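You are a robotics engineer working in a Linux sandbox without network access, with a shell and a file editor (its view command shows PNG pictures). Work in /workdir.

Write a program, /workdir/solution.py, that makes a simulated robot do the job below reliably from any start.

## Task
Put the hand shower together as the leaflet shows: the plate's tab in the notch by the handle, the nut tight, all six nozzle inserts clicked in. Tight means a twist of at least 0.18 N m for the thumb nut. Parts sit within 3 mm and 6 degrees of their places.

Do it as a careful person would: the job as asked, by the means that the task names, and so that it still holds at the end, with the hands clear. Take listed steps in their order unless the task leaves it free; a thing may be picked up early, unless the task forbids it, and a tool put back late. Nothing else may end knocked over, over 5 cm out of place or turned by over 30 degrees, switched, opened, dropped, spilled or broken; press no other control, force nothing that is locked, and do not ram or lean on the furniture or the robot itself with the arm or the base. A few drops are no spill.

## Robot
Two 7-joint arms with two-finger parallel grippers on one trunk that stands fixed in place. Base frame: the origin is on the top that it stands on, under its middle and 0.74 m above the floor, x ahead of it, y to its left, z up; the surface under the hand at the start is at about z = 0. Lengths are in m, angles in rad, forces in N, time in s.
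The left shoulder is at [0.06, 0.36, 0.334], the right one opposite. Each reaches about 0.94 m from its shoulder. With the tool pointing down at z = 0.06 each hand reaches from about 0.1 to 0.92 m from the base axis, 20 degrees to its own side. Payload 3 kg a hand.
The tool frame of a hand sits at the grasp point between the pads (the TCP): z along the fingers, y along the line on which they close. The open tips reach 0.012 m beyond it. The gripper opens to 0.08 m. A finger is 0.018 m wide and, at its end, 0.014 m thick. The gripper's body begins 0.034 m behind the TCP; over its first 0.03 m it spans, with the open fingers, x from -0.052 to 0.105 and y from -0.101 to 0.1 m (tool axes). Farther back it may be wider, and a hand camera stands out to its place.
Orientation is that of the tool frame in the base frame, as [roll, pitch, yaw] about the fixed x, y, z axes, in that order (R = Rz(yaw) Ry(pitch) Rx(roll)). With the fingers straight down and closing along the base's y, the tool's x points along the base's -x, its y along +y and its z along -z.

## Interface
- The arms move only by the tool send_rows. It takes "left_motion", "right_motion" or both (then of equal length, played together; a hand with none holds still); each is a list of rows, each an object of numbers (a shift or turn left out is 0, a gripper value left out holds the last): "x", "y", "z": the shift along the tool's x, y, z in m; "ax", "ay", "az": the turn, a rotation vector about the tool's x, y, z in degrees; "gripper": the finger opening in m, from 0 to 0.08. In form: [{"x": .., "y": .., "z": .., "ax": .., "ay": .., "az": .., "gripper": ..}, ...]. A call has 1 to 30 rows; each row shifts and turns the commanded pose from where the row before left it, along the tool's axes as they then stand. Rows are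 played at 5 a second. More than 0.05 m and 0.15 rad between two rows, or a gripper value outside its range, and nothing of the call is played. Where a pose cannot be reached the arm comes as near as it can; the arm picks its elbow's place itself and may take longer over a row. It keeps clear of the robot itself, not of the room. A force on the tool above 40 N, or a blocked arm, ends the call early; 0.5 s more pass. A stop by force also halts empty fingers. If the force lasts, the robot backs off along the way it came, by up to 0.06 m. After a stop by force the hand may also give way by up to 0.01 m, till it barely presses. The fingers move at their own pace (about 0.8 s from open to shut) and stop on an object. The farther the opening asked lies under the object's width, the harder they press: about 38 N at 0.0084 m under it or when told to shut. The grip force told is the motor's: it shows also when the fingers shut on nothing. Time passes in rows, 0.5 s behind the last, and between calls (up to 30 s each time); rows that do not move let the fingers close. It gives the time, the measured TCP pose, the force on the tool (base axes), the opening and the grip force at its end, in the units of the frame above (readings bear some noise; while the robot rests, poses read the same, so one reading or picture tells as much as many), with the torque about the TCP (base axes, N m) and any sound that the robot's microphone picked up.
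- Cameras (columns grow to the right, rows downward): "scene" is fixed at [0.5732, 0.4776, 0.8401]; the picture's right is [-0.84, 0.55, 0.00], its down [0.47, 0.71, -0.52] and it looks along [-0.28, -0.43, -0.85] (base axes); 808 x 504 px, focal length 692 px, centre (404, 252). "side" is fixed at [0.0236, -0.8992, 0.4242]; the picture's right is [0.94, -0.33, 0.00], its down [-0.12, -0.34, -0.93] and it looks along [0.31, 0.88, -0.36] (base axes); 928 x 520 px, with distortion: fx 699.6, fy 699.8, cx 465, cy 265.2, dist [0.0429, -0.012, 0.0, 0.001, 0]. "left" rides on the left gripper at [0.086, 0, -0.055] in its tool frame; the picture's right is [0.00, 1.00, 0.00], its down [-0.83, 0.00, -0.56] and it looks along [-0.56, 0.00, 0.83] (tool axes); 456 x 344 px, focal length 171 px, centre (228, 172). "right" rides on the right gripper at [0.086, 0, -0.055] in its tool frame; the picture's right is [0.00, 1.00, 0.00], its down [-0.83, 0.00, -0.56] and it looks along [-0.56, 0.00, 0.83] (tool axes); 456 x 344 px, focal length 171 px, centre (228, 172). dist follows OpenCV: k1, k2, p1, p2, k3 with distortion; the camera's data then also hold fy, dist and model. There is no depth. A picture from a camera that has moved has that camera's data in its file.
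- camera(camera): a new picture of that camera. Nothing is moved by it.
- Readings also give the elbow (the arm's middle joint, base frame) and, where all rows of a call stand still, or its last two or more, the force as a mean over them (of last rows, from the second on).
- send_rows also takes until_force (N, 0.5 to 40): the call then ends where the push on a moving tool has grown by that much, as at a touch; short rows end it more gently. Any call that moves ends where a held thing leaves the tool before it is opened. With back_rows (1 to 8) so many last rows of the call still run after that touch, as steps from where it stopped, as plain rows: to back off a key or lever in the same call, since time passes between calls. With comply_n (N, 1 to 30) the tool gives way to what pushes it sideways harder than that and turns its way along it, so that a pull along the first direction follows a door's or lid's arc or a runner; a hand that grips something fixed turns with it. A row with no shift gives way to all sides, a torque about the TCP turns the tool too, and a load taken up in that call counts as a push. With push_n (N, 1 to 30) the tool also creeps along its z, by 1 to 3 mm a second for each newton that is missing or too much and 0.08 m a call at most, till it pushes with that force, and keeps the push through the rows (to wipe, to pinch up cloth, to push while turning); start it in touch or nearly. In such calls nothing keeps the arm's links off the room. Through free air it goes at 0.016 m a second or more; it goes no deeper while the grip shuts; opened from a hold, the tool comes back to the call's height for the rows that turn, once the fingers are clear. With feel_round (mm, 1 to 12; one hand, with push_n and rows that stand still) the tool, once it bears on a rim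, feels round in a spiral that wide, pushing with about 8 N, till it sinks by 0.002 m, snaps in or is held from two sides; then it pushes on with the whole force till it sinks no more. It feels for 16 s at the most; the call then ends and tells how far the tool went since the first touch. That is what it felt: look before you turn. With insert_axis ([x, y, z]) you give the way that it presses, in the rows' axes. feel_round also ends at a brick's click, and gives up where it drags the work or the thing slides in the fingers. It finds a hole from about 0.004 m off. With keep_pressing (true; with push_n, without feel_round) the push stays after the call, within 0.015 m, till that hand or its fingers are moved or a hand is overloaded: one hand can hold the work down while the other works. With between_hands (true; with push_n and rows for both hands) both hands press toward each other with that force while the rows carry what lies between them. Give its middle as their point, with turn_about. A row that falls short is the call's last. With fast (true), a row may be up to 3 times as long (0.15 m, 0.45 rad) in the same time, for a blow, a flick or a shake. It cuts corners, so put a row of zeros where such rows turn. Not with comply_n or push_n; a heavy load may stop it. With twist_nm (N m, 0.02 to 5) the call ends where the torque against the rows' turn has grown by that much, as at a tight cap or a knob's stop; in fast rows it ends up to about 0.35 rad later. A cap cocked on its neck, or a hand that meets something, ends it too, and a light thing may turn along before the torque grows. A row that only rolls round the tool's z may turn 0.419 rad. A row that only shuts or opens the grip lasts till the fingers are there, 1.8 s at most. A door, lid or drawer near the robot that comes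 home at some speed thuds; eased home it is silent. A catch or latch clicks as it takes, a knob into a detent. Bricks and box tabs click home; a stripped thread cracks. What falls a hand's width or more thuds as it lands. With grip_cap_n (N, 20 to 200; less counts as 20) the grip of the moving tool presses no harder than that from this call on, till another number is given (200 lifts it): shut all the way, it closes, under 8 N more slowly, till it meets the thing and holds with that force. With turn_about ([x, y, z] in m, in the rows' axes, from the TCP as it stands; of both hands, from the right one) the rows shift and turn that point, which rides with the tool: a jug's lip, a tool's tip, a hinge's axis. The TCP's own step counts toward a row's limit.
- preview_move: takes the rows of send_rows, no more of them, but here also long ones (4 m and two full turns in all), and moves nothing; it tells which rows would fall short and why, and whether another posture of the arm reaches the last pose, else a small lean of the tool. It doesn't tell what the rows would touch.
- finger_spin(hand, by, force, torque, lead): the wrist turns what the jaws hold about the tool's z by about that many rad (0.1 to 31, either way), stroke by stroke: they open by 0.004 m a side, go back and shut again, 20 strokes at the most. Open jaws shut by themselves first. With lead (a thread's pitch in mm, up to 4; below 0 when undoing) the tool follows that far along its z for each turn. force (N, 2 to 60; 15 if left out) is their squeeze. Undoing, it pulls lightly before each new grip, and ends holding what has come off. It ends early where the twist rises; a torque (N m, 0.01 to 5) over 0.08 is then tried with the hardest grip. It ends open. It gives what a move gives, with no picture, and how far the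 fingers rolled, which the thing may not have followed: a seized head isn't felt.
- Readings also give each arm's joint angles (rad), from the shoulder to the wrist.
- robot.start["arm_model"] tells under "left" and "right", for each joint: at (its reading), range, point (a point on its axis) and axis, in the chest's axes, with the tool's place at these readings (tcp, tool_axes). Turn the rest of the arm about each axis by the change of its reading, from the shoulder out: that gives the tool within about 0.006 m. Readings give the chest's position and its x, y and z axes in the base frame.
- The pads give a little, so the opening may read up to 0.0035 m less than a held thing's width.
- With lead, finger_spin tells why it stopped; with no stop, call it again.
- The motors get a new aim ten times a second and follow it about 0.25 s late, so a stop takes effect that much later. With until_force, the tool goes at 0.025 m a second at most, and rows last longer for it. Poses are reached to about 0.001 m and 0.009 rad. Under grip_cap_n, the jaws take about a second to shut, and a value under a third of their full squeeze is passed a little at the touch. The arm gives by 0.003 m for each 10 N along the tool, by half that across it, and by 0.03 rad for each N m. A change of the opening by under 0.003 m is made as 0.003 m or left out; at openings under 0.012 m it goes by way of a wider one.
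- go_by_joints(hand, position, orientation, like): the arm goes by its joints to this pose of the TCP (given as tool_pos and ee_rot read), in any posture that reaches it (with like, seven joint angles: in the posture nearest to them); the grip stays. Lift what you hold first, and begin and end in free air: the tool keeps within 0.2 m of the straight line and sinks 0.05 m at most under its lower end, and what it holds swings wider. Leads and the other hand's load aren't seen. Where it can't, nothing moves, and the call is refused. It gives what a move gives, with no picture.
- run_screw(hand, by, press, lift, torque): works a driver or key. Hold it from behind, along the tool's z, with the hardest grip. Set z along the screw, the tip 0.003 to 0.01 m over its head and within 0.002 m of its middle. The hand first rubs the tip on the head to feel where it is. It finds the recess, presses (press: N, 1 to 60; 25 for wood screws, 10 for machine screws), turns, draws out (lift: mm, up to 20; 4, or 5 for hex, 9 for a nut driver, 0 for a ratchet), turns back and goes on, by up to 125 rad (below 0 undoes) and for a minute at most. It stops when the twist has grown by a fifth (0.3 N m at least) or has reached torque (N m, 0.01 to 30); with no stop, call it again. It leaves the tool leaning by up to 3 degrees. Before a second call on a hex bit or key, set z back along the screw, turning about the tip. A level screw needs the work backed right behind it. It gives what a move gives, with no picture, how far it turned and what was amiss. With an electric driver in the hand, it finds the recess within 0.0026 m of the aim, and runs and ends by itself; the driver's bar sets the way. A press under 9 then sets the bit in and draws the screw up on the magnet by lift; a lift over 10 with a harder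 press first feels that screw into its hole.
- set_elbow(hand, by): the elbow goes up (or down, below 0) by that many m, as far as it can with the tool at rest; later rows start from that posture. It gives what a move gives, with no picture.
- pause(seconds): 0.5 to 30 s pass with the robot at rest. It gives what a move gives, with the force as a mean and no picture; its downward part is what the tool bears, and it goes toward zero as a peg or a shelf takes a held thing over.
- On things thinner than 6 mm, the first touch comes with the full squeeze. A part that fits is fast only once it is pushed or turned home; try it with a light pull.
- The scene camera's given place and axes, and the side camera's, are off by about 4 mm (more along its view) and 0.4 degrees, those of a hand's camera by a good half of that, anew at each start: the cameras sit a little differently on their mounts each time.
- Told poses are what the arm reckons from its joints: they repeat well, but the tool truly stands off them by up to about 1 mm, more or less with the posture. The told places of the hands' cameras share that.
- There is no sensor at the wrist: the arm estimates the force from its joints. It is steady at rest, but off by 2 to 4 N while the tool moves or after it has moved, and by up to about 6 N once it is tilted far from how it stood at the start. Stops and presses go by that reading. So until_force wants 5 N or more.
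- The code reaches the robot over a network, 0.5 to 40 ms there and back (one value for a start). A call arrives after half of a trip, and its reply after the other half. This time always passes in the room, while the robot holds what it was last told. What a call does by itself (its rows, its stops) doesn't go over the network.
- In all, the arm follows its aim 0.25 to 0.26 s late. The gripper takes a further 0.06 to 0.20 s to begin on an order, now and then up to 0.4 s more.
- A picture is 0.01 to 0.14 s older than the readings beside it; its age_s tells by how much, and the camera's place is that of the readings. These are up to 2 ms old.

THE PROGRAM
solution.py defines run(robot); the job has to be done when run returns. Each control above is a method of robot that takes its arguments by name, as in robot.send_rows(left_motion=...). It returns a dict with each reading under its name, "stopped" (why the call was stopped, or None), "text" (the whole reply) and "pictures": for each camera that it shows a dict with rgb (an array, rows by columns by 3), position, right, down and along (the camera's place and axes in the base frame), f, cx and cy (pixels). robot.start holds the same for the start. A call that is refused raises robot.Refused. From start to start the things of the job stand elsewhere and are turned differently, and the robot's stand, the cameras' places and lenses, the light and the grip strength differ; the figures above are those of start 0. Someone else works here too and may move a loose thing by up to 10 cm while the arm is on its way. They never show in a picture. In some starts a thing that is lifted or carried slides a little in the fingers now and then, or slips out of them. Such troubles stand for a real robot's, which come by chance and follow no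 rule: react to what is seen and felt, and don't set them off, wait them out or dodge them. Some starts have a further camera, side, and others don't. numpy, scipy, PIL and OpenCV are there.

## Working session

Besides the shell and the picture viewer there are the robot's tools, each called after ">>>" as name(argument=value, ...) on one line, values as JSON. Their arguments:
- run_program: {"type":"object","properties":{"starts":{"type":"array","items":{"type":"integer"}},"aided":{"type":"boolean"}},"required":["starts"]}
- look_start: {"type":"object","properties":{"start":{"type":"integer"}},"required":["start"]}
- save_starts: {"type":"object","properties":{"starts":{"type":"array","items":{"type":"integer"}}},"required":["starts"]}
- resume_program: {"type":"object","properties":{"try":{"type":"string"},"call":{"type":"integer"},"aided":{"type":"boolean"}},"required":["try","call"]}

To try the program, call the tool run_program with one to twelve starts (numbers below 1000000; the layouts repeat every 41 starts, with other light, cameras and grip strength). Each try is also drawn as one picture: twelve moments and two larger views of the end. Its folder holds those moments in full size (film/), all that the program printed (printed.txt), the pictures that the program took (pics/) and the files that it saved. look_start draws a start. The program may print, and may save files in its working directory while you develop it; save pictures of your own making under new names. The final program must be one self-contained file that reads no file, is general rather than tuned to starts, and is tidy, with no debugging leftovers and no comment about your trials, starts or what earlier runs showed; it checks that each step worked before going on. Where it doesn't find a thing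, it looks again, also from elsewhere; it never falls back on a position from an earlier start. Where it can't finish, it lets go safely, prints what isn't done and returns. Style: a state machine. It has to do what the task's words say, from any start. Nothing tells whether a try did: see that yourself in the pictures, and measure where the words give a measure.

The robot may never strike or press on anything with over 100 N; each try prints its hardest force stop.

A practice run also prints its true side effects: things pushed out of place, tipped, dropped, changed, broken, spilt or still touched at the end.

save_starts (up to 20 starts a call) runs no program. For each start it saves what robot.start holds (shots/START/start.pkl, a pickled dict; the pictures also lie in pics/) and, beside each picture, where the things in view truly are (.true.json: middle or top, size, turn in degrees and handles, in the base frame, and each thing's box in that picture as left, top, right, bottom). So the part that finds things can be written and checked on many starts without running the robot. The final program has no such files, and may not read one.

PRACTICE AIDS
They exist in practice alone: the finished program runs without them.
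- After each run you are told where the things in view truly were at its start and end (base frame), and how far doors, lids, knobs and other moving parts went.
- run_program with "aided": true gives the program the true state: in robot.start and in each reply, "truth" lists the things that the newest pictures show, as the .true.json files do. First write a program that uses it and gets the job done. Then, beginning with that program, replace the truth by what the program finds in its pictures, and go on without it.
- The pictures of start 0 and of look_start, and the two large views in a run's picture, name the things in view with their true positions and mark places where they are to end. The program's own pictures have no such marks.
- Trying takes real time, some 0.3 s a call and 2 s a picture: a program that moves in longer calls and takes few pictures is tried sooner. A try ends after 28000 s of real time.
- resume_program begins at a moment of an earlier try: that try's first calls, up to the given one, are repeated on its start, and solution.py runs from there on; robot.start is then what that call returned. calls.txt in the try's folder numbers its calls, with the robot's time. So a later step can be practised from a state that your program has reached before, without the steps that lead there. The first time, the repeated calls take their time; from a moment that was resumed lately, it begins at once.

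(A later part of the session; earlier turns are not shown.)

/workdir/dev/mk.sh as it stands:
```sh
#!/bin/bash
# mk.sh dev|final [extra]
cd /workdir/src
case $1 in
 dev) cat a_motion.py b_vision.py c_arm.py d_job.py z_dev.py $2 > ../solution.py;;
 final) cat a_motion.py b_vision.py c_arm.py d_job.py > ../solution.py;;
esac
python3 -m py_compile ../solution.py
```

```bash
cd /workdir; sed -n 1,60p src/b_vision.py; cat src/c_arm.py
```

```text
# --------------------------------------------------------------------------------------- parts

Place = namedtuple('Place', 'point yaw')    # the middle of a thing's foot, and where it points
# How a dropped part lies: its middle, the height of its lowest point, its tilt and which way that goes.
Lie = namedtuple('Lie', 'score middle floor tilt yaw')
# Points of a thing, or of its surroundings, that all have one look.
Mark = namedtuple('Mark', 'look points')
# A round outline with more of a colour inside than outside. Its radius and height are given for
# the side away from the camera, and for the side toward it if they differ there.
Edge = namedtuple('Edge', 'colour far near centre', defaults=[None, np.zeros(3)])
# Marks are the same all round, and the first lies on the thing itself; pointers tell its yaw.
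Shape = namedtuple('Shape', 'marks edges pointers', defaults=[()])

LIGHT, PLAIN, BLUE = np.array([[0.7, 0.7, 0.7], [3.7, -7.4, 3.7], [-1.4, 0, 1.4]])


@dataclass(eq=False)
class Part:
    name: str
    radius: float
    height: float
    width: float    # between the fingers
    hold: float     # height of the grasp point over the part's foot
    entry: float    # height of the foot where the part first meets the head
    seat: float     # height of the foot once the part is fitted
    look: str
    rims: np.ndarray    # points on its outline, from where the fingers take it if it has been dropped
    shape: Shape
    fitted: list = None     # its marks once it is fitted, where the shape's first won't do


def circle(radius, z, centre=0.0, count=24):
    return centre + radius * ray(np.arange(count) * 2 * np.pi / count) + z * UP


def rims(*circles):
    return np.concatenate([circle(radius, z, count=16) for radius, z in circles])


def plate_shape(top, empty_holes, *pointers):
    """The face plate with its top at this height, and inserts in all but the empty holes."""
    holes = HOLE_CIRCLE * ray(HOLE_ANGLES)
    edges = [Edge(-LIGHT, (0.006, top), centre=hole) if number in empty_holes
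             else Edge(-LIGHT, (0.01, top + 0.009), (0.01, top), hole) for number, hole in enumerate(holes)]
    return Shape([Mark('white', circle(0.052, top)), Mark('table', circle(0.064, top - 0.003))],
                 [Edge(LIGHT, (0.0558, top), (0.0558, top - 0.002)), *edges],
                 [Mark('spot', circle(0.002, top, holes[:, None], 4).reshape(-1, 3)),
                  Mark('white', HOLE_CIRCLE * ray(HOLE_ANGLES + np.pi / 6) + top * UP),
                  Mark('dark', circle(0.002, top, 0.058 * ray(0), 6)), *pointers])


HOLE_ANGLES = np.radians([30, 90, 150, 210, 270, 330])
HOLE_CIRCLE = 0.038
HANDLE_WIDTH = 0.026
HANDLE = Mark('not table', np.linspace((0.07, 0, 0.024), (0.12, 0, 0.024), 12))
BODY_SHAPE = Shape([Mark('not table', circle(0.051, 0.035)), Mark('table', circle(0.062, 0.035)),
                    Mark('warm', np.linspace((0, 0, 0.035), (0, 0, 0.056), 4))],
                   [Edge(PLAIN, (0.0563, 0.034)), Edge(-LIGHT, (0.0043, 0.0125), centre=0.042 * ray(0))],


# ---------------------------------------------------------------------------------------- arms


def clear_of(pose):
    """The point in free air from which the tool comes down to this pose."""
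    point = backed(pose, min(0.075, (0.09 - pose[0][2]) / -pose[1][2, 2]))[0]
    return at_height(point, max(point[2], 0.083))


class Arm:
    """One arm with its gripper and camera. Both arms share the newest readings."""

    def __init__(self, robot, hand, readings):
        self.robot, self.hand, self.readings = robot, hand, readings
        self.planner = Planner(hand, robot.start['arm_model'][hand])
        self.mount = np.zeros(6)    # how the camera sits off its told place
        self.load = None            # the part between the fingers
        self.entry_lean = 0.0       # how the hand leant before it came down to its work
        self.clicked = False        # whether the last sound was a catch snapping in

    @property
    def pose(self):
        axes = Rotation.from_euler('xyz', self.readings[f'{self.hand}_ee_rot']).as_matrix()
        return np.array(self.readings[f'{self.hand}_tool_pos']), axes

    @property
    def q(self):
        return np.array(self.readings[f'{self.hand}_joint angles']) * JOINT_SIGNS[self.hand]

    @property
    def width(self):
        return self.readings[f'{self.hand}_width']

    @property
    def gripping(self):
        return self.readings[f'{self.hand}_finger_force'] > 5

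    @property
    def is_down(self):
        return self.pose[0][2] < 0.08

    def call(self, control, **arguments):
        """Use a control of the robot, and notice if the load has left the fingers meanwhile."""
        try:
            reply = getattr(self.robot, control)(**arguments)
        except self.robot.Refused as refusal:
            raise OutOfReach(str(refusal)) from refusal
        self.readings.update(reply)
        for sound in re.findall('snap|pop', ' '.join(re.findall('heard:.*', reply['text']))):
            self.clicked = sound == 'snap'
        if self.load and self.width < self.load.width - 0.006:
            lost, self.load = self.load, None
            raise Setback(f'the {lost.name} left the fingers')
        return reply

    def play(self, rows, **options):
        for first in range(0, len(rows), 30):
            reply = self.call('send_rows', **{f'{self.hand}_motion': rows[first:first + 30]}, **options)
            if reply['stopped']:
                break
        return reply

    def rows_to(self, poses, step=0.03):
        rows, here = [], self.pose
        for pose in poses:
            start, (distance, angle) = here, gap(here, pose)
            count = int(max(distance / step, angle / 0.12)) + 1
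            for k in range(count):
                there = between(start, pose, (k + 1) / count)
                shift = (there[0] - here[0]) @ here[1]
                swing = Rotation.from_matrix(here[1].T @ there[1]).as_rotvec(degrees=True)
                rows.append(dict(zip(('x', 'y', 'z', 'ax', 'ay', 'az'), map(float, [*shift, *swing]))))
                here = there
        return rows

    def reaches(self, poses):
        """Whether the robot itself finds these straight moves in reach."""
        reply = self.robot.preview_move(**{f'{self.hand}_motion': self.rows_to(poses, 0.05)[:30]})
        return 'every row is in reach' in reply['text']

    def move(self, pose, within=0.002, by_way_of=()):
        """Go straight through free air, and correct what is left of the way."""
        for way in ([*by_way_of, pose], [pose], [pose]):
            reply = self.play(self.rows_to(way))
            if reply['stopped']:
                raise Setback(reply['stopped'])
            distance, angle = gap(self.pose, pose)
            if distance < within and angle < 0.02:
                return
        if distance > 0.003 or angle > 0.04:
            raise OutOfReach(f'the {self.hand} arm fell short')

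    def feel(self, pose, force=10):
        """Go straight and slowly till the tool is there or meets something; true if it met."""
        return bool(self.play(self.rows_to([pose], 0.004), until_force=force)['stopped'])

    def press(self, force):
        """Push on along the tool, slowly, till the push has grown by this much."""
        self.play([{'z': 0.001}] * 18, until_force=force)

    def travel(self, pose, q):
        """Go to a pose in posture q along a path that is clear of the room."""
        way = self.planner.path(self.q, q)
        stops = [posture for a, b in zip(way, way[1:])
                 for posture in np.linspace(a, b, 2 + int(np.abs(b - a).max() / 1.2))[1:]]
        halvings = 0
        while stops:
            point, axes = pose if len(stops) == 1 else self.planner.tool_pose(stops[0])
            try:
                reply = self.call('go_by_joints', hand=self.hand, position=point.tolist(),
                                  orientation=Rotation.from_matrix(axes).as_euler('xyz').tolist(),
                                  like=(stops[0] * JOINT_SIGNS[self.hand]).tolist())
            except OutOfReach:
                halvings += 1
                if halvings > 6:
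                    raise
                stops.insert(0, (self.q + stops[0]) / 2)
                continue
            if reply['stopped']:
                raise Setback(reply['stopped'])
            stops.pop(0)
        self.entry_lean = heading_and_lean(pose[1])[1]

    def draw_back(self):
        """Bring the hand into free air. It keeps its load, but nothing else that it grips."""
        if self.gripping and not self.load:
            self.open(self.width + 0.01)
        if self.is_down:
            clear = clear_of(self.pose), pointing_down(heading_and_lean(self.pose[1])[0], self.entry_lean)
            self.move(clear, 0.005, by_way_of=[backed(self.pose, 0.4 * gap(self.pose, clear)[0])])

    def lift(self):
        """Bring the load into free air, slowly at first so that it doesn't tilt against its holder."""
        self.play(self.rows_to([backed(self.pose, 0.012)], 0.002))
        self.draw_back()

    def let_go(self):
        self.load = None
        self.draw_back()

    def open(self, opening):
        self.load = None
        if abs(self.width - opening) > 0.002:
            self.play([{'gripper': min(opening, 0.08)}])

    def shut(self, width, force=40):
        """Grip a thing of this width; true if the fingers have stopped on it."""
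        self.play([{'gripper': 0.0}], grip_cap_n=force)
        return abs(self.width - width) < 0.003

    def look(self):
        picture = self.robot.camera(camera=self.hand)['pictures'][self.hand]
        return View(picture, self.mount, self.load)
```

```bash
cd /workdir; sed -n 1,350p src/d_job.py
```

```text
# ----------------------------------------------------------------------------------------- job

HEADINGS = np.radians(np.arange(0, 360, 15))
LEANS = np.radians([0, 10, 18, 25, 30])
TURNING_LEANS = np.radians([-25, 52])       # the farthest that the hand can lean either way on the table
WORK_SPOT = np.array([0.30, 0.11, 0.0])     # both arms reach the head and its handle here
PARKING = {'left': np.array([0.40, 0.42, 0.33]), 'right': np.array([0.36, -0.60, 0.33])}
SURVEY_SPOTS = {'left': [(0.28, 0.27), (0.27, 0.1), (0.27, -0.07), (0.27, -0.24)],
                'right': [(0.33, 0.2), (0.29, 0.03), (0.28, -0.14), (0.31, -0.31), (0.29, -0.5)]}
NUT_PITCH, NUT_TURNS = 0.00125, 5.6
NUT_TORQUE = 0.3

# How the load sits in the hand: its foot in the tool frame, its yaw from the heading, the hand's lean.
Hold = namedtuple('Hold', 'point yaw lean')


def grasp_pose(part, point, heading, lean=0.0):
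    """The tool pose that holds a part standing at point; with no part, the fingertips end just over point."""
    hold, depth = (part.hold, 0.016) if part else (0.013, 0.004)
    tips = 0.012 * (np.cos(lean) - 1) + 0.009 * abs(np.sin(lean))
    return point + (hold + tips) * UP - depth * np.sin(lean) * ray(heading), pointing_down(heading, lean)


def grasp_route(part, point):
    """For a heading and a lean: the pose to look from, one just short of the grasp, and the grasp."""
    def route(choice):
        heading, lean = choice
        grasp = grasp_pose(part, point, heading, lean)
        return [(clear_of(grasp), pointing_down(heading, 0.5 * lean)), backed(grasp, 0.03), grasp]
    return route


def view_pose(point, heading, height, slant):
    """The upright tool pose at this height whose camera sees point at this slant from straight down."""
    axes, camera_height = pointing_down(heading), height - CAMERA[2]
    camera = at_height(point, camera_height) + slant * (camera_height - point[2]) * ray(heading)
    return camera - axes @ CAMERA, axes


class Job:
    """The state machine. A state is a method that returns the next state. If it raises a Setback
    instead, the hand draws back and the state is entered again."""

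    MOST_SETBACKS = 15      # for one part

    def __init__(self, robot):
        readings = dict(robot.start)
        self.left, self.right = Arm(robot, 'left', readings), Arm(robot, 'right', readings)
        self.arm = self.right       # the arm at work
        self.to_fit = [DISC, ROTOR, PLATE, RING, NUT] + [INSERT] * 6
        self.empty_holes = list(range(6))
        self.places = {part: [] for part in self.to_fit}    # where loose parts were last seen
        self.strays = []            # points near which a dropped part may lie
        self.head = None            # the axis of the body's head, and its handle's direction
        self.leaflet = None
        self.in_hand = None         # the load's place in the tool frame
        self.nut_turns = 0.0
        self.secured = False        # whether the present nut is tight, or the insert has clicked
        self.misses = 0            # failed tries to grasp a stray, or to get the load down
        self.setbacks = 0
        self.random = np.random.default_rng(0)

    def run(self):
        state = self.start
        while state:
            try:
                state = state()
            except Setback as setback:
                self.set_back(f'{state.__name__}: {setback}')
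                self.attempt(self.arm.draw_back)
            if state and self.setbacks > self.MOST_SETBACKS:
                state = self.give_up

    def set_back(self, reason):
        print(reason)
        self.setbacks += 1

    @property
    def part(self):
        return self.to_fit[0]

    # -- states

    def start(self):
        for arm in (self.left, self.right):
            point, axes = arm.pose
            height = max(point[2], 0.32)
            arm.move((at_height(point, height), axes), 0.005)
            arm.move((np.array([min(point[0], 0.36), point[1], height]), axes), 0.005)
        self.hand_work_to(self.left)
        return self.survey_table

    def survey_table(self):
        views = self.survey([DISC, ROTOR, PLATE, RING])
        self.leaflet = find_leaflet(views) or self.leaflet
        self.head = next(iter(scan(views, BODY_SHAPE)), self.head)
        if not (self.head and self.leaflet):
            raise Setback('the shower body or the leaflet is not in sight')
        return self.calibrate_left

    def calibrate_left(self):
        self.search(PLATE)
        self.places[PLATE] = [self.calibrate(PLATE.shape, self.places[PLATE].pop())]
        return self.pick

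    def pick(self):
        part = self.part
        if part is NUT and not self.places[NUT]:
            return self.fetch_nut
        if part is NUT and not self.right.gripping:
            return self.hold_handle
        if part is INSERT:
            self.hand_work_to(self.right)
        self.search(part)
        grasps = self.upright_grasps()
        if not grasps:
            return self.fetch_nut if part is NUT else self.lift_out
        self.take(grasps)
        return self.put_in_hole if part is INSERT else self.put_on_stud

    def lift_out(self):
        """Take a part that has to go elsewhere first, leaning the hand as far as that takes."""
        part = self.part
        self.search(part)
        self.arm.open(part.width + 0.02)
        self.prepare(leave_out=part)
        for lean in np.roll(LEANS, -self.setbacks):
            grasps = self.ranked(grasp_route(part, self.places[part][0].point),
                                 [(heading, side * lean) for heading in HEADINGS for side in (1, -1)])
            if grasps:
                self.take(grasps)
                return self.set_down
        raise OutOfReach(f'the {part.name} is out of reach')

    def fetch_stray(self):
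        """Take up a dropped part and bring it to a free spot. If it lies on its side or head there,
        it is taken with the hand leaning one way, to be set down leaning the other."""
        part = self.part
        arm = self.hand_work_to(self.right if part in (NUT, INSERT) else self.left)
        arm.open(part.width + 0.008)
        views, lie = self.find_stray()
        if not lie:
            return self.check
        upright, free = lie.tilt < 0.35, apart(lie.middle, self.free_spot()) < 0.05
        if upright and part is not INSERT and lie.floor < 0.004:
            self.places[part] = scan(views, part.shape)
            if self.places[part]:
                return self.pick
        place = Place(at_height(lie.middle, 0), 0.0)
        if upright and free and part is INSERT:
            route = grasp_route(part, place.point)
            self.grasp(route(self.enter(route, product(HEADINGS, [0.0]))), place)
            return self.put_in_hole
        leans = TURNING_LEANS if free and not upright else np.array([-1, 1]) * min(lie.tilt, 0.5) * (part is PLATE)
        self.grasp(self.go_over_stray(lie, leans), place, within=0.003)
        self.set_back(f'the {part.name} lay tilted by {np.degrees(lie.tilt):.0f} degrees')
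        turned = free and abs(self.in_hand.lean) > 0.1
        self.in_hand = self.in_hand._replace(lean=turned * (TURNING_LEANS.sum() - self.in_hand.lean))
        return self.set_down_stray

    def set_down(self):
        if not self.arm.load:
            return self.check
        place = self.lay_down()
        if self.part is INSERT:
            return self.fetch_stray
        self.places[self.part].insert(0, place)
        return self.pick

    def set_down_stray(self):
        if self.arm.load:
            self.lay_down()
        return self.fetch_stray

    def put_on_stud(self):
        arm, part = self.arm, self.part
        if not arm.load:
            return self.check
        if self.misses >= 2:
            return self.set_down
        seat = self.line_up()
        if part is NUT:
            seat, self.nut_turns = raised(seat, NUT_TURNS * NUT_PITCH), 0.0
        self.lower_to(seat, 0.0025 if part is NUT else 0.009)
        if part is NUT:
            return self.screw_down
        arm.let_go()
        return self.check

    def check(self):
        """Look whether the present part sits where it belongs."""
        part = self.part
        view = self.attempt(lambda: self.find_head(self.head_shape(with_part=True)))
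        if not view or view.match(part.fitted or part.shape.marks[:1], self.seat_point(), self.head.yaw, 0.9).min() < 0.65:
            self.set_back(f'the {part.name} is not in its place')
            self.strays = []
            return self.fetch_stray
        if part in (NUT, INSERT) and not self.secured:
            return self.grip_again if part is NUT else self.press_home
        print(f'{part.name} fitted')
        self.to_fit.pop(0)
        self.setbacks, self.secured = 0, False
        if part is INSERT:
            self.empty_holes.pop(0)
        return self.finish if not self.to_fit else self.slide_body if part is RING else self.pick

    def slide_body(self):
        """Draw the body by its ring to where both arms reach it; the handle trails behind."""
        arm = self.hand_work_to(self.left)
        self.find_head()
        spot = np.array([WORK_SPOT[0], np.clip(self.head.point[1] + 0.08, WORK_SPOT[1], 0.27), 0])

        def route(heading):
            grip, end = (grasp_pose(RING, at_height(point, RING.seat), heading) for point in (self.head.point, spot))
            return [view_pose(self.head.point, heading, 0.14, 0.2), raised(grip, 0.04), grip, end, raised(end, 0.04)]

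        arm.open(RING.width + 0.02)
        self.prepare(leave_out='head')
        heading = self.enter(route, HEADINGS)
        self.see_head()
        _, above, grip, end, _ = route(heading)
        arm.move(above, 0.001)
        if arm.feel(grip) or not arm.shut(RING.width):
            raise Setback('no grip on the spray ring')
        arm.play(arm.rows_to([end], 0.008))
        self.head = Place(at_height(arm.pose[0], 0), self.head.yaw)
        arm.let_go()
        return self.calibrate_right

    def calibrate_right(self):
        self.hand_work_to(self.right)
        self.find_head()
        self.head = self.calibrate(self.head_shape(), self.head)
        return self.pick

    def fetch_nut(self):
        """The right hand brings the nut to where the left can take it."""
        self.hand_work_to(self.right)
        self.survey([NUT, INSERT])
        return self.lift_out

    def hold_handle(self):
        arm = self.hand_work_to(self.right)
        self.find_head()
        point, along = self.head

        def route(choice):
            side, lean = choice
            grip = at_height(point + 0.165 * ray(along), 0.022), pointing_down(along + side * np.pi, lean if side else -lean)
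            return [(clear_of(grip), grip[1]), backed(grip, 0.04), grip]

        arm.open(0.055)
        self.prepare(leave_out='head', also=[Post(point, 0.125, 0.085, 0.4)])
        grips = self.ranked(route, [(side, lean) for side in (0, 1) for lean in (0.45, 0.52, 0.6, 0.9, 1.0)])
        if not grips:
            self.set_back('the handle is out of reach')
            return self.slide_body
        self.prepare(leave_out='head')
        _, near, grip = route(self.enter(route, options=grips))
        arm.move(near)
        if arm.feel(grip) or not arm.shut(HANDLE_WIDTH):
            raise Setback('no grip on the handle')
        self.arm = self.left
        return self.pick

    def screw_down(self):
        """Turn the nut stroke by stroke in a light grip, till it bears the twist of a firm one."""
        arm = self.arm
        if not arm.is_down:
            return self.put_on_stud
        arm.load, start = None, arm.pose
        while self.nut_turns < 2 * NUT_TURNS:
            if not arm.shut(NUT.width, 20):
                raise Setback('the thumb nut is not between the fingers')
            sink = NUT_PITCH / 15 if arm.pose[0][2] > NUT.seat + NUT.hold + 0.001 else 0
            resisted = arm.play([{'az': 24, 'z': sink}] * 6, twist_nm=0.2)['stopped']
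            self.roll_back(start)
            if resisted or self.nut_turns > NUT_TURNS + 0.4:
                if all(self.bears_twist(start, rows) for rows in (25, 8, 8)):
                    if self.nut_turns < NUT_TURNS - 1.2:
                        raise Setback('the thumb nut jams')
                    self.secured = True
                    arm.let_go()
                    return self.check
        self.nut_turns = NUT_TURNS
        raise Setback('the thumb nut does not get tight')

    def put_in_hole(self):
        arm = self.arm
        if not arm.load:
            return self.check
        if self.misses >= 2:
            return self.set_down
        seat = self.line_up()
        self.lower_to(seat, 0.0065)
        arm.press(22)
        arm.let_go()
        self.secured = arm.clicked
        return self.check

    def press_home(self):
        """Press with shut fingers on an insert that is in its hole, but has not clicked."""
        arm = self.arm
        arm.open(0.004)
        self.prepare(leave_out='head')
        heading = self.enter(self.fit_route(), self.fit_headings())
        self.see_head()
        top = self.seat_point() + (INSERT.height + 0.012) * UP, pointing_down(heading)
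        arm.move(raised(top, 0.015), 0.0006)
        arm.feel(raised(top, -0.002), 8)
        arm.press(24)
        arm.draw_back()
        if not arm.clicked:
            raise Setback('the insert does not click')
        self.secured = True
        return self.check

    def grip_again(self):
        """Take hold of a nut that is on the stud, but not yet tight."""
        arm, part = self.arm, self.part
        arm.open(part.width + 0.009)
        self.prepare(leave_out='head')
        heading = self.enter(self.fit_route(), self.fit_headings())
        self.see_head()
        grip = raised(grasp_pose(part, self.seat_point(), heading), 0.004)
        arm.move(raised(grip, 0.03), 0.0006)
        if arm.feel(grip) or not arm.shut(part.width):
            raise Setback(f'no grip on the {part.name}')
        return self.screw_down

    def finish(self):
        self.park()
        print('The hand shower is put together.')

    def give_up(self):
        if self.arm.load:
            self.attempt(self.lay_down)
        if self.arm.load:
            self.attempt(lambda: self.arm.feel((at_height(self.arm.pose[0], 0.016), self.arm.pose[1]), 6))
        for self.arm in (self.arm, self.other_arm):
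            self.attempt(self.arm.let_go)
            self.attempt(self.park)
        print('Not done:', ', '.join(part.name for part in self.to_fit) or 'parking the arms')

    # -- moving

    @property
    def other_arm(self):
```

```bash
cd /workdir; sed -n 350,700p src/d_job.py
```

```text
    def other_arm(self):
        return self.right if self.arm is self.left else self.left

    @staticmethod
    def attempt(action):
        try:
            return action()
        except Setback as setback:
            print(setback)

    def hand_work_to(self, arm):
        if arm is not self.arm:
            self.park()
            self.arm = arm
        arm.draw_back()
        return arm

    def roll_back(self, start):
        """Open from the nut and roll back to the start of the stroke, which is counted."""
        angle = gap(start, self.arm.pose)[1]
        self.arm.play([{'gripper': NUT.width + 0.009}] + [{'az': -np.degrees(angle) / 7}] * 7)
        self.nut_turns += angle / (2 * np.pi)

    def bears_twist(self, start, rows):
        """Whether the nut, firmly gripped and slowly turned, stops the hand within so many rows."""
        stopped = self.arm.shut(NUT.width, 30) and self.arm.play([{'az': 2}] * rows, twist_nm=NUT_TORQUE)['stopped']
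        self.roll_back(start)
        return stopped

    def body_solids(self):
        if not self.head:
            return []
        point, yaw = self.head
        return [Post(point, 0.056, 0, 0.035 if PLATE in self.to_fit else 0.05), Post(point, 0.017, 0, 0.06),
                Box(at_height(point + 0.13 * ray(yaw), 0.016), (0.075, 0.014, 0.016), turn(2, yaw))]

    def head_solids(self):
        """The body in more detail, with the parts that are fitted to it, all a little smaller than they are."""
        point, yaw = self.head
        posts = [Post(point, 0.005, 0, 0.056), Post(point, 0.05, 0, 0.012), Post(point, 0.056, 0, 0.035, 0.0505)]
        posts += [Post(point, part.radius, 0, part.seat + part.height - 0.009 * (part is PLATE))
                  for part in (DISC, ROTOR, PLATE, RING, NUT) if part not in self.to_fit]
        posts += [Post(point + HOLE_CIRCLE * ray(yaw + angle), INSERT.radius, 0, INSERT.seat + INSERT.height)
                  for angle in HOLE_ANGLES[:6 - len(self.empty_holes)]]
        return [post._replace(radius=post.radius - 0.002, top=post.top - 0.001) for post in posts] + self.body_solids()[-1:]

    def prepare(self, leave_out=None, also=()):
        """Tell the planner of the arm at work what is in the way now."""
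        arm, other = self.arm, self.other_arm
        obstacles = FIXTURES + [leaflet_box(self.leaflet)] + other.planner.base + list(also)
        obstacles += [Post(place.point, 0.02 if part is INSERT else part.radius, 0, place.point[2] + part.height)
                      for part, places in self.places.items() if part is not leave_out for place in places]
        if leave_out != 'head':
            obstacles += self.body_solids()
        centres, radii = other.planner.balls(other.q[None])
        arm.planner.obstacles, arm.planner.other_arm = obstacles, (centres[0], radii)
        arm.planner.opening, arm.planner.load_radius = arm.width, arm.load.radius if arm.load else 0

    def ranked(self, route, choices):
        """(cost, choice, first posture) for the choices whose route the arm can follow."""
        choices = list(choices)
        found = self.arm.planner.rank([route(choice) for choice in choices], self.arm.q)
        return [(cost, choices[k], q) for k, (cost, q) in found.items()]

    def enter(self, route, choices=None, options=None):
        """Travel to the start of the easiest route; after setbacks, others get their turn."""
        options = options or self.ranked(route, choices)
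        chance = self.random.uniform(0, 0.3 * min(self.setbacks, 5), len(options))
        for k in np.argsort([option[0] for option in options] + chance)[:4]:
            _, choice, q = options[k]
            first, *rest = route(choice)
            try:
                self.arm.travel(first, q)
            except OutOfReach:
                continue
            if not rest or self.arm.reaches(rest):
                return choice
        raise OutOfReach(f'the {self.arm.hand} arm finds no way there')

    def park(self):
        self.prepare()
        self.enter(lambda heading: [(PARKING[self.arm.hand], pointing_down(heading))], HEADINGS)

    def upright_grasps(self):
        """The ways to take the part from straight above. The plate has to end with its tab at the handle."""
        part, place = self.part, self.places[self.part][0]
        self.arm.open(part.width + 0.02)
        self.prepare(leave_out=part)
        grasps = self.ranked(grasp_route(part, place.point), [(heading, 0.0) for heading in HEADINGS])
        if part is not PLATE or not grasps:
            return grasps
        self.prepare(leave_out='head')
        turned = [heading + self.head.yaw - place.yaw for _, (heading, _), _ in grasps]
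        onward = self.arm.planner.rank([self.fit_route()(heading) for heading in turned], self.arm.q)
        return [(grasps[k][0] + cost, *grasps[k][1:]) for k, (cost, _) in onward.items()]

    def fit_route(self):
        """For a heading: the pose to look at the head from, and the way down to the part's seat."""
        def route(heading):
            seat = grasp_pose(self.part, self.seat_point(), heading)
            look = view_pose(self.head.point, heading, *((0.18, 0.1) if self.part is PLATE else (0.15, 0.15)))
            poses = [look, raised(seat, 0.065 - self.part.seat), seat]
            if self.part is NUT:
                poses += [(seat[0], pointing_down(heading + swing)) for swing in (0.5, -0.6, -1.8, -3.0)]
            return poses
        return route

    def fit_headings(self):
        """The plate's tab has to meet the notch; by an insert, the fingers have room only along the rim."""
        if self.part is PLATE:
            return [self.head.yaw - self.in_hand.yaw]
        if self.part is INSERT:
            return self.head.yaw + HOLE_ANGLES[self.empty_holes[0]] + np.array([0, np.pi])
        return HEADINGS

    def take(self, grasps):
        """Grasp the present part after a close look at it, and lift it."""
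        arm, part, expected = self.arm, self.part, self.places[self.part][0]
        self.prepare(leave_out=part)
        choice = self.enter(grasp_route(part, expected.point), options=grasps)
        place = sight(arm.look(), part.shape, expected, 0.025)
        if not place:
            self.places[part].pop(0)
            raise Setback(f'the {part.name} is no longer there')
        self.places[part][0] = place
        if apart(place.point, expected.point) > 0.012:
            raise Setback(f'the {part.name} has moved')
        self.grasp(grasp_route(part, place.point)(choice), place)
        self.places[part].pop(0)

    def go_over_stray(self, lie, leans):
        """Travel to the best route that takes a dropped part: across its level diameter, deep between
        the pads and in their middle, as far as there is room. Gives that route."""
        self.prepare(leave_out='head', also=self.head_solids())
        yaws = [lie.yaw] if np.sin(lie.tilt) > 0.25 else HEADINGS
        ways = [[(yaw + k * np.pi, leans[k]) for yaw in yaws for k in (0, 1)], list(product(HEADINGS, [0.0]))]
        shifts = 0, 0.006, 0.009 + 0.3 * self.part.width / 2
        self.misses += 1
        for choices, depth, shift in product(ways[self.misses % 3 == 0:], (0.009, 0.004, 0.001), shifts):
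            def route(choice):
                foot = at_height(lie.middle + shift * ray(choice[0]), max(lie.middle[2] - depth, lie.floor, 0))
                return grasp_route(None, foot)(choice)

            with suppress(OutOfReach):
                return route(self.enter(route, choices))
        raise OutOfReach(f'there is no room for the fingers by the {self.part.name}')

    def grasp(self, route, place, within=0.0025):
        arm, part, (_, near, grasp) = self.arm, self.part, route
        heading, lean = heading_and_lean(grasp[1])
        arm.move(near, 0.0006)
        arm.feel(grasp)
        point, axes = arm.pose
        if gap(arm.pose, grasp)[0] > within:
            raise Setback(f'the fingers do not get round the {part.name}')
        if not arm.shut(part.width):
            raise Setback(f'no grip on the {part.name}: the fingers are {arm.width:.3f} apart')
        arm.load, self.misses = part, 0
        self.in_hand = Hold((place.point - point) @ axes * (1, 0, 1), place.yaw - heading, lean)
        self.attempt(arm.lift)

    def free_spot(self):
        """A spot on the table that is easy to reach, with room all round."""
        self.prepare()
        near = WORK_SPOT + (0.08, 0.08, 0)
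        spots = grid(near, 0.16, 0.02)
        room = np.min([obstacle.distance(spots + 0.005 * UP) for obstacle in self.arm.planner.obstacles], axis=0)
        return spots[np.argmax(np.minimum(room, self.part.radius + 0.06) - 0.1 * np.linalg.norm(spots - near, axis=1))]

    def lay_down(self):
        """Put the load on the free spot; gives its place there."""
        arm, spot = self.arm, self.free_spot()
        route = grasp_route(None, spot)
        heading, lean = self.enter(route, [(heading, self.in_hand.lean) for heading in HEADINGS])
        down = grasp_pose(None, spot, heading, lean)
        arm.move(raised(down, 0.028))
        arm.feel(raised(down, 0.001), 6)
        self.strays = [spot]
        arm.let_go()
        return Place(spot, heading + self.in_hand.yaw)

    def line_up(self):
        """Bring the load just over its seat after a look at the head; gives the tool's pose at the seat."""
        arm, part = self.arm, self.part
        self.prepare(leave_out='head')
        heading = self.enter(self.fit_route(), self.fit_headings())
        yaw_before = self.head.yaw
        self.see_head()
        axes = pointing_down(heading + self.head.yaw - yaw_before)
        seat = self.seat_point() - axes @ self.in_hand.point, axes
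        arm.move(raised(seat, 0.072 - part.seat))
        arm.move(raised(seat, part.entry + 0.009 - part.seat), 0.0003)
        return seat

    def lower_to(self, seat, within):
        """Lower the load to its seat; where it catches on the way, feel round for the opening."""
        arm = self.arm
        arm.clicked = False
        for attempt in range(3):
            if attempt < 2:
                arm.feel(raised(seat, -0.003), 8)
            else:
                arm.play([{}] * 3, push_n=8, feel_round=3)
            if arm.clicked or arm.pose[0][2] < seat[0][2] + within:
                return
        self.misses += 1
        raise Setback(f'the {self.part.name} does not go down')

    # -- looking

    def head_shape(self, with_part=False):
        """How the head looks now, or once the present part is in its place."""
        if PLATE in self.to_fit[with_part:]:
            return BODY_SHAPE
        return plate_shape(0.04, self.empty_holes[with_part and self.part is INSERT:], HANDLE)

    def seat_point(self):
        point = at_height(self.head.point, self.part.seat)
        if self.part is INSERT:
            return point + HOLE_CIRCLE * ray(self.head.yaw + HOLE_ANGLES[self.empty_holes[0]])
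        return point

    def look_at(self, point, height, slant, headings=HEADINGS):
        self.prepare()
        self.enter(lambda heading: [view_pose(point, heading, height, slant)], headings)
        return self.arm.look()

    def looks_at(self, point, height, slant, heading_sets, most):
        """Views of a point, one for each set of headings that is in reach."""
        views = []
        for headings in heading_sets:
            if len(views) < most:
                with suppress(OutOfReach):
                    views.append(self.look_at(point, height, slant, headings))
        return views

    def survey(self, parts=(), spots=None):
        """Look over this arm's side of the table; after setbacks, from other places and directions."""
        views, spread = [], min(self.setbacks, 3)
        for spot in spots or SURVEY_SPOTS[self.arm.hand]:
            spot = at_height(spot[:2] + spread * self.random.uniform(-0.025, 0.025, 2), 0)
            across = np.pi / 2 + spread * self.random.uniform(-0.3, 0.3) + np.array([0, np.pi, 0.4, np.pi - 0.4])
            views += self.looks_at(spot, 0.22, 0.1 if self.arm.load is PLATE else 0.4, [across, HEADINGS], most=1)
        for part in parts:
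            self.places[part] = scan(views, part.shape, INSERT_FOOT * (part is INSERT), self.to_fit.count(part),
                                     keep_off=self.body_solids())
        return views

    def search(self, part):
        if not self.places[part]:
            self.survey([part])
        if not self.places[part]:
            raise Setback(f'the {part.name} is not in sight')

    def find_stray(self):
        """Views of the dropped part from all round, and how it lies: on the table, or on or against the head."""
        part, found = self.part, []
        if not self.strays:
            views = self.survey()
            places = scan(views, part.shape) + scan(views, blob(part), most=2, keep_off=self.arm.planner.obstacles)
            self.strays = [place.point for place in places if apart(place.point, self.head.point) > 0.06] + [self.head.point]
        while self.strays and not any(lie.score > 0.85 for _, lie in found):
            near, reach = self.strays.pop(0), 0.03
            if apart(near, self.head.point) <= 0.06:
                self.attempt(self.find_head)
                near, reach = self.head.point, 0.075
            views = self.looks_at(near, 0.045 + reach + part.radius, 0.55, HEADINGS.reshape(4, -1), most=4)
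            if len(views) > 1:
                solids = self.head_solids()
                if part.look == 'thing':
                    found += [(views, how_it_lies(views, part, 'spot', near, reach, solids))] * (reach > 0.03)
                    solids.append(Post(self.head.point, 0.054, 0, 0.2))
                found.append((views, how_it_lies(views, part, part.look, near, reach, solids)))
        views, lie = max(found, key=lambda fit: fit[1].score, default=([], None))
        self.strays = [at_height(lie.middle, 0)] if lie and lie.score > 0.63 else []
        return views, lie if self.strays else None

    def see_head(self):
        """Measure the head from where the hand is; if it has moved, plans for its old place are void."""
        head = sight(self.arm.look(), self.head_shape(), self.head, 0.015)
        if not head:
            self.find_head()
            raise Setback('the shower head has moved')
        self.head = head

    def find_head(self, *other_shapes):
        """Look at the head from close by, after a search if it is not where it was; gives the view."""
        shapes = [*other_shapes, self.head_shape()]
        nearby = [self.head.point + (0, y, 0) for y in (-0.09, 0, 0.09)]
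        for spots in (None, nearby, SURVEY_SPOTS[self.arm.hand]):
            if spots:
                views = self.survey(spots=spots)
                self.head = next((place for shape in shapes for place in scan(views, shape)), self.head)
            view = self.look_at(self.head.point, *((0.18, 0.1) if self.arm.load is PLATE else (0.14, 0.2)))
            for shape in shapes:
                head = sight(view, shape, self.head, 0.015)
                if head:
                    self.head = head
                    return view
        raise Setback('the shower head is not in sight')

    def calibrate(self, shape, place):
        """Find how the camera sits on the hand from views all round the face plate; gives its place."""
        arm, views = self.arm, []
        for heading, height in ((np.pi, 0.25), (1.0, 0.12), (np.pi, 0.1), (-1.0, 0.12)):
            views.append(self.look_at(place.point, height, 0.25, heading + np.array([0, -0.3, 0.3, -0.6, 0.6])))
            seen = sight(views[-1], shape, place, 0.02)
            if not seen:
                raise Setback('the face plate is no longer there')
            arm.mount, place = fit_mount(views, shape, [place] * (len(views) - 1) + [seen])
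        return place


def run(robot):
    Job(robot).run()
```

```bash
cd /workdir; cat src/z_dev.py src/t_stress.py src/t_plan.py dev/show.sh; cat dev/g2.py
```

```text
# ---- development hooks
import sys, pickle, time, inspect, traceback, builtins
np.set_printoptions(precision=4, suppress=True, linewidth=200)
COUNT = [0]
LAST = {}
HOVER_LOOK = True


def log(*a):
    with open('x_dev.txt', 'a') as f:
        builtins.print(*a, file=f)


def print(*a):
    log('>>', *a)
    if 'fitted' not in str(a[0]) and not ('PLAN' in globals() and 'Not done' not in a[0]):
        builtins.print(*a)


def install(robot):
    real_camera = robot.camera

    def look(self):
        reply = real_camera(camera=self.hand)
        picture = reply['pictures'][self.hand]
        stack = [f.function for f in inspect.stack()[1:6] if f.function not in ('look_at', 'see_head')]
        e = dict(n=COUNT[0], hand=self.hand, pic=picture, pose=self.pose, width=self.width, stack=stack, q=self.q,
                 truth=reply.get('truth'), load=self.load and self.load.name, t=self.readings['t'], in_hand=JOB.in_hand and tuple(JOB.in_hand),
                 part=JOB.to_fit[0].name if JOB.to_fit else None, left=len(JOB.to_fit), mount=self.mount, head=JOB.head and tuple(JOB.head), empty=list(JOB.empty_holes))
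        with open('x_log.pkl', 'ab') as f:
            pickle.dump(e, f)
        log(f'      look {COUNT[0]} {stack[:2]} t={self.readings["t"]}')
        COUNT[0] += 1
        LAST['truth'] = reply.get('truth')
        if self.load and reply.get('truth') and JOB.in_hand:
            p, R = self.pose
            near = [t for t in reply['truth'] if t['name'] == self.load.name and t['centre'][2] > 0.045 and apart(t['centre'], p) < .02]
            for t in near:
                foot = np.array(t['centre']) - self.load.height / 2 * UP - (self.load is PLATE) * .0035 * ray(np.radians(t['yaw']))
                d = ((foot - p) @ R - JOB.in_hand.point) * 1e3
                dy = np.degrees(wrap(np.radians(t['yaw']) - heading_and_lean(R)[0] - JOB.in_hand.yaw)) * (self.load is PLATE)
                log('      SLID' if max(abs(d).max(), abs(dy), t['tilt']) > 1.8 else '      in hand', self.load.name, d.round(1), 'tilt', t['tilt'], 'dyaw', round(dy, 1), 'w', self.width)
        return View(picture, self.mount, self.load)
    Arm.look = look
    real_call = Arm.call

    def call(self, control, **arguments):
        before = self.readings.get('text')
        try:
            return real_call(self, control, **arguments)
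        except OutOfReach as e:
            log('      refused', control, str(e)[:50], self.hand, 'from', self.q.round(2), 'to', (np.array(arguments.get('like', 0)) * JOINT_SIGNS[self.hand]).round(2), self.pose[0], np.round(arguments.get('position', 0), 3), 'load', self.load and self.load.name)
            raise
        finally:
            text = self.readings.get('text') or ''
            if self.planner.obstacles:
                centres, radii = self.planner.balls(self.q[None])
                gaps = [(o.distance(centres) - radii).min() for o in self.planner.obstacles[:9]]
                if min(gaps) < 0.012 or self.planner.slack(self.q[None]).min() < -0.1:
                    log('      close', self.hand, control, int(np.argmin(gaps)), round(min(gaps), 3), self.q.round(2))
            if text is not before:
                notes = [l for l in text.split('\n') if l and not l.startswith(('left_', 'right_', 'chest', 't:', 'left joints', 'right joints', 'stops so far'))]
                special = {k: v for k, v in arguments.items() if k in ('until_force', 'push_n', 'feel_round')}
                if notes or special:
                    log('      note', self.hand, control, special, self.readings['t'], self.pose[0], self.readings[self.hand + '_force'], 'w', self.width, [n[:230] for n in notes])
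    Arm.call = call
    real_match = View.match

    def match(self, marks, points, yaws=0.0, unseen=0.4):
        r = real_match(self, marks, points, yaws, unseen)
        if unseen == 0.9 and sys._getframe(1).f_code.co_name == 'check':
            log('      CHECK', JOB.part.name, r.round(2))
        return r
    View.match = match
    global how_it_lies
    real_lies = how_it_lies

    def how_it_lies(views, part, look, near, reach, keep_off):
        lie = real_lies(views, part, look, near, reach, keep_off)
        ts = sorted([t for t in LAST.get('truth') or [] if t['name'] == part.name], key=lambda t: apart(t['centre'], lie.middle))
        t = ts and ts[0]
        log(f'   LIE {COUNT[0] - len(views)}+{len(views)} {look} reach {reach} score {lie.score:.2f} at', (lie.middle * 1e3).round().astype(int), f'tilt {np.degrees(lie.tilt):.0f} yaw {np.degrees(lie.yaw):.0f}',
            t and f"| true off {((np.array(t['centre']) - lie.middle) * 1e3).round().astype(int)} tilt {t['tilt']} from head {apart(t['centre'], JOB.head.point) * 1e3:.0f}")
        with open('x_lies.pkl', 'ab') as f:
            pickle.dump(dict(n=COUNT[0] - len(views), count=len(views), part=part.name, look=look, near=near, reach=reach, to_fit=[p.name for p in JOB.to_fit]), f)
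        return lie
    real_over = Job.go_over_stray

    def go_over_stray(self, lie, leans):
        route = real_over(self, lie, leans)
        p, R = route[-1]
        h, l = np.degrees(heading_and_lean(R))
        log(f'   LIE grasp heading {h:.0f} lean {l:.0f} off', ((p - lie.middle) @ R * 1e3).round(), f'radial {np.degrees(bearing(lie.middle - self.head.point)):.0f}')
        return route
    Job.go_over_stray = go_over_stray
    real_line_up = Job.line_up

    def line_up(self):
        seat = real_line_up(self)
        log('      seat', seat[0])
        if HOVER_LOOK:
            self.arm.look()
        return seat
    Job.line_up = line_up
    for name in ('start survey_table calibrate_left pick lift_out fetch_stray set_down set_down_stray put_on_stud check slide_body calibrate_right fetch_nut '
                 'hold_handle screw_down put_in_hole press_home grip_again finish give_up').split():
        def wrap_state(f, name=name):
            def g(self):
                log(f'== {name} {self.to_fit[0].name if self.to_fit else ""} t={self.left.readings["t"]} cpu={time.process_time():.0f} turns={self.nut_turns:.2f}')
                return f(self)
            g.__name__ = name
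            return g
        if hasattr(Job, name):
            setattr(Job, name, wrap_state(getattr(Job, name)))


def run(robot):
    global JOB
    if not hasattr(Job, 'installed'):
        install(robot)
        Job.installed = True
    JOB = Job(robot)
    JOB.run()


def tamper(job):
    rng = np.random.default_rng(int(abs(job.left.pose[0][0]) * 1e4) + SEED)
    done = {p: 0 for p in PLAN}
    for name in ('put_on_stud', 'put_in_hole'):
        def state(real=getattr(job, name)):
            arm, part = job.arm, job.part
            if arm.load and part.name in done and done[part.name] < PLAN[part.name]:
                done[part.name] += 1
                job.setbacks = 0
                r = rng.uniform(0.005, RMAX) + (0.03 if part is PLATE else 0)
                spot = job.head.point + r * ray(rng.uniform(-1, 3.5)) + rng.uniform(0.095, 0.15) * UP
                job.prepare()
                job.enter(lambda h: [(spot, pointing_down(h))], HEADINGS)
                log(f'#### drop {done[part.name]} of {part.name} r={r:.3f} z={spot[2]:.3f}')
                arm.open(part.width + 0.012)
                arm.play([{}] * 3)
            elif done == PLAN and arm.load and STOP:
                return None
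            return real()
        state.__name__ = name
        setattr(job, name, state)


def run(robot):
    global JOB
    install(robot)
    JOB = Job(robot)
    if 'restore' in globals():
        restore(JOB)
    tamper(JOB)
    JOB.run()
PLAN, SEED, STOP = {'flow disc': 2, 'rotor': 4}, 1, True
RMAX=0.045
for r in "$@"; do echo "-- $r"; grep -E "^>>|LIE|####" runs/$r/x_dev.txt | grep -vE "lay tilted|not in its place" | cut -c1-170; done
import sys; sys.path.insert(0,'/workdir/dev')
from vis import *
# g2.py run:n,n,n run:n ... [part]
ims=[]
for a in sys.argv[2:]:
    run,ns=a.split(':');L=logs.load(run)
    for n in map(int,ns.split(',')):
        e=L[n]; print(n,e['t'],e['stack'][:2],(e['pose'][0]*1e3).round(),e['width'],[(np.round(t['centre'],3).tolist(),round(t['tilt'])) for t in e['truth'] or [] if t['name'].endswith(sys.argv[1])][:2])
        ims.append(cv2.resize(e['pic']['rgb'][:230,108:348],None,fx=1.6,fy=1.6,interpolation=cv2.INTER_CUBIC))
from PIL import Image
while len(ims)%4: ims.append(ims[0]*0)
Image.fromarray(np.vstack([np.hstack(ims[k:k+4]) for k in range(0,len(ims),4)])).save('dev/m.png')
```

```bash
cd /workdir; sed -i 's/self.misses = 0            #/self.misses = 0             #/' src/d_job.py; dev/mk.sh dev; cp -r src src_v033; tail -n 40 runs/032_start20/x_dev.txt | cut -c1-200; dev/show.sh 032_start20 | tail -n 30
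```

```text
      look 176 ['looks_at', 'find_stray'] t=1175.6
      look 177 ['looks_at', 'find_stray'] t=1177.8
      look 178 ['looks_at', 'find_stray'] t=1181.4
      look 179 ['looks_at', 'find_stray'] t=1189.2
   LIE 176+4 orange reach 0.075 score 0.79 at [221 -92  21] tilt 14 yaw -117 | true off [ 0 -1  2] tilt 22 from head 39
   LIE grasp heading -120 lean 0 off [13.  0. -4.] radial 62
      note left send_rows {'until_force': 10} 1199.7 [ 0.215  -0.1042  0.0336] [0.9, 1.6, 2.4] w 0.0356 ["stopped in row 8 (left hand): the force on the tool changed by as much as was asked; the comma
>> fetch_stray: the fingers do not get round the rotor
== fetch_stray rotor t=1200.8 cpu=100 turns=0.00
      look 180 ['find_head', 'attempt'] t=1203.9
      look 181 ['looks_at', 'find_stray'] t=1205.6
      look 182 ['looks_at', 'find_stray'] t=1211.8
      look 183 ['looks_at', 'find_stray'] t=1213.0
      look 184 ['looks_at', 'find_stray'] t=1221.4
   LIE 181+4 orange reach 0.075 score 0.81 at [222 -93  25] tilt 23 yaw 105 | true off [-1 -1 -2] tilt 22 from head 38
   LIE grasp heading 0 lean 0 off [13.  0. -4.] radial 61
      note left send_rows {'until_force': 10} 1230.8 [ 0.2351 -0.0929  0.0333] [0.5, 0.8, 1.9] w 0.0356 ["stopped in row 8 (left hand): the force on the tool changed by as much as was asked; the comma
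>> fetch_stray: the fingers do not get round the rotor
== fetch_stray rotor t=1232.0 cpu=103 turns=0.00
      look 185 ['find_head', 'attempt'] t=1233.5
      look 186 ['looks_at', 'find_stray'] t=1237.0
      look 187 ['looks_at', 'find_stray'] t=1240.3
      look 188 ['looks_at', 'find_stray'] t=1242.5
      look 189 ['looks_at', 'find_stray'] t=1249.3
   LIE 186+4 orange reach 0.075 score 0.78 at [221 -94  20] tilt 13 yaw -120 | true off [0 0 3] tilt 22 from head 39
   LIE grasp heading -120 lean 0 off [13.  0. -5.] radial 61
      note left send_rows {'until_force': 10} 1261.4 [ 0.2142 -0.106   0.0334] [1.2, 0.3, 2.4] w 0.0356 ["stopped in row 8 (left hand): the force on the tool changed by as much as was asked; the comma
>> fetch_stray: the fingers do not get round the rotor
== fetch_stray rotor t=1262.6 cpu=107 turns=0.00
      look 190 ['find_head', 'attempt'] t=1267.1
      look 191 ['looks_at', 'find_stray'] t=1268.1
      look 192 ['looks_at', 'find_stray'] t=1271.7
      look 193 ['looks_at', 'find_stray'] t=1275.6
      look 194 ['looks_at', 'find_stray'] t=1283.4
   LIE 191+4 orange reach 0.075 score 0.78 at [221 -95  19] tilt 2 yaw 96 | true off [0 1 4] tilt 22 from head 39
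   LIE grasp heading -120 lean 0 off [13.  0. -9.] radial 61
      note left send_rows {'until_force': 10} 1294.4 [ 0.2148 -0.1069  0.0335] [0.6, 0.8, 1.3] w 0.0356 ["stopped in row 8 (left hand): the force on the tool changed by as much as was asked; the comma
>> fetch_stray: the fingers do not get round the rotor
== give_up rotor t=1295.5 cpu=110 turns=0.00
>> Not done: rotor, face plate, spray ring, thumb nut, nozzle insert, nozzle insert, nozzle insert, nozzle insert, nozzle insert, nozzle insert
   LIE grasp heading -120 lean 0 off [13.  0. -4.] radial 61
>> fetch_stray: the fingers do not get round the rotor
   LIE 151+4 orange reach 0.075 score 0.77 at [221 -91  21] tilt 15 yaw -95 | true off [ 0 -1  1] tilt 21 from head 39
   LIE grasp heading -120 lean 0 off [13.  0. -4.] radial 62
>> fetch_stray: the fingers do not get round the rotor
   LIE 156+4 orange reach 0.075 score 0.79 at [221 -92  21] tilt 13 yaw -117 | true off [0 0 1] tilt 21 from head 39
   LIE grasp heading 120 lean 0 off [13. -0. -5.] radial 62
>> fetch_stray: the fingers do not get round the rotor
   LIE 161+4 orange reach 0.075 score 0.76 at [222 -92  21] tilt 15 yaw -121 | true off [-1 -1  2] tilt 22 from head 39
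   LIE grasp heading -120 lean 0 off [13.  0. -4.] radial 60
>> fetch_stray: the fingers do not get round the rotor
   LIE 166+4 orange reach 0.075 score 0.80 at [222 -93  20] tilt 12 yaw -119 | true off [-1  0  2] tilt 21 from head 39
   LIE grasp heading -120 lean 0 off [13.  0. -5.] radial 60
>> fetch_stray: the fingers do not get round the rotor
   LIE 171+4 orange reach 0.075 score 0.79 at [221 -92  19] tilt 14 yaw -119 | true off [ 0 -1  3] tilt 21 from head 39
   LIE grasp heading -120 lean 0 off [13.  0. -4.] radial 61
>> fetch_stray: the fingers do not get round the rotor
   LIE 176+4 orange reach 0.075 score 0.79 at [221 -92  21] tilt 14 yaw -117 | true off [ 0 -1  2] tilt 22 from head 39
   LIE grasp heading -120 lean 0 off [13.  0. -4.] radial 62
>> fetch_stray: the fingers do not get round the rotor
   LIE 181+4 orange reach 0.075 score 0.81 at [222 -93  25] tilt 23 yaw 105 | true off [-1 -1 -2] tilt 22 from head 38
   LIE grasp heading 0 lean 0 off [13.  0. -4.] radial 61
>> fetch_stray: the fingers do not get round the rotor
   LIE 186+4 orange reach 0.075 score 0.78 at [221 -94  20] tilt 13 yaw -120 | true off [0 0 3] tilt 22 from head 39
   LIE grasp heading -120 lean 0 off [13.  0. -5.] radial 61
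>> fetch_stray: the fingers do not get round the rotor
   LIE 191+4 orange reach 0.075 score 0.78 at [221 -95  19] tilt 2 yaw 96 | true off [0 1 4] tilt 22 from head 39
   LIE grasp heading -120 lean 0 off [13.  0. -9.] radial 61
>> fetch_stray: the fingers do not get round the rotor
>> Not done: rotor, face plate, spray ring, thumb nut, nozzle insert, nozzle insert, nozzle insert, nozzle insert, nozzle insert, nozzle insert
```

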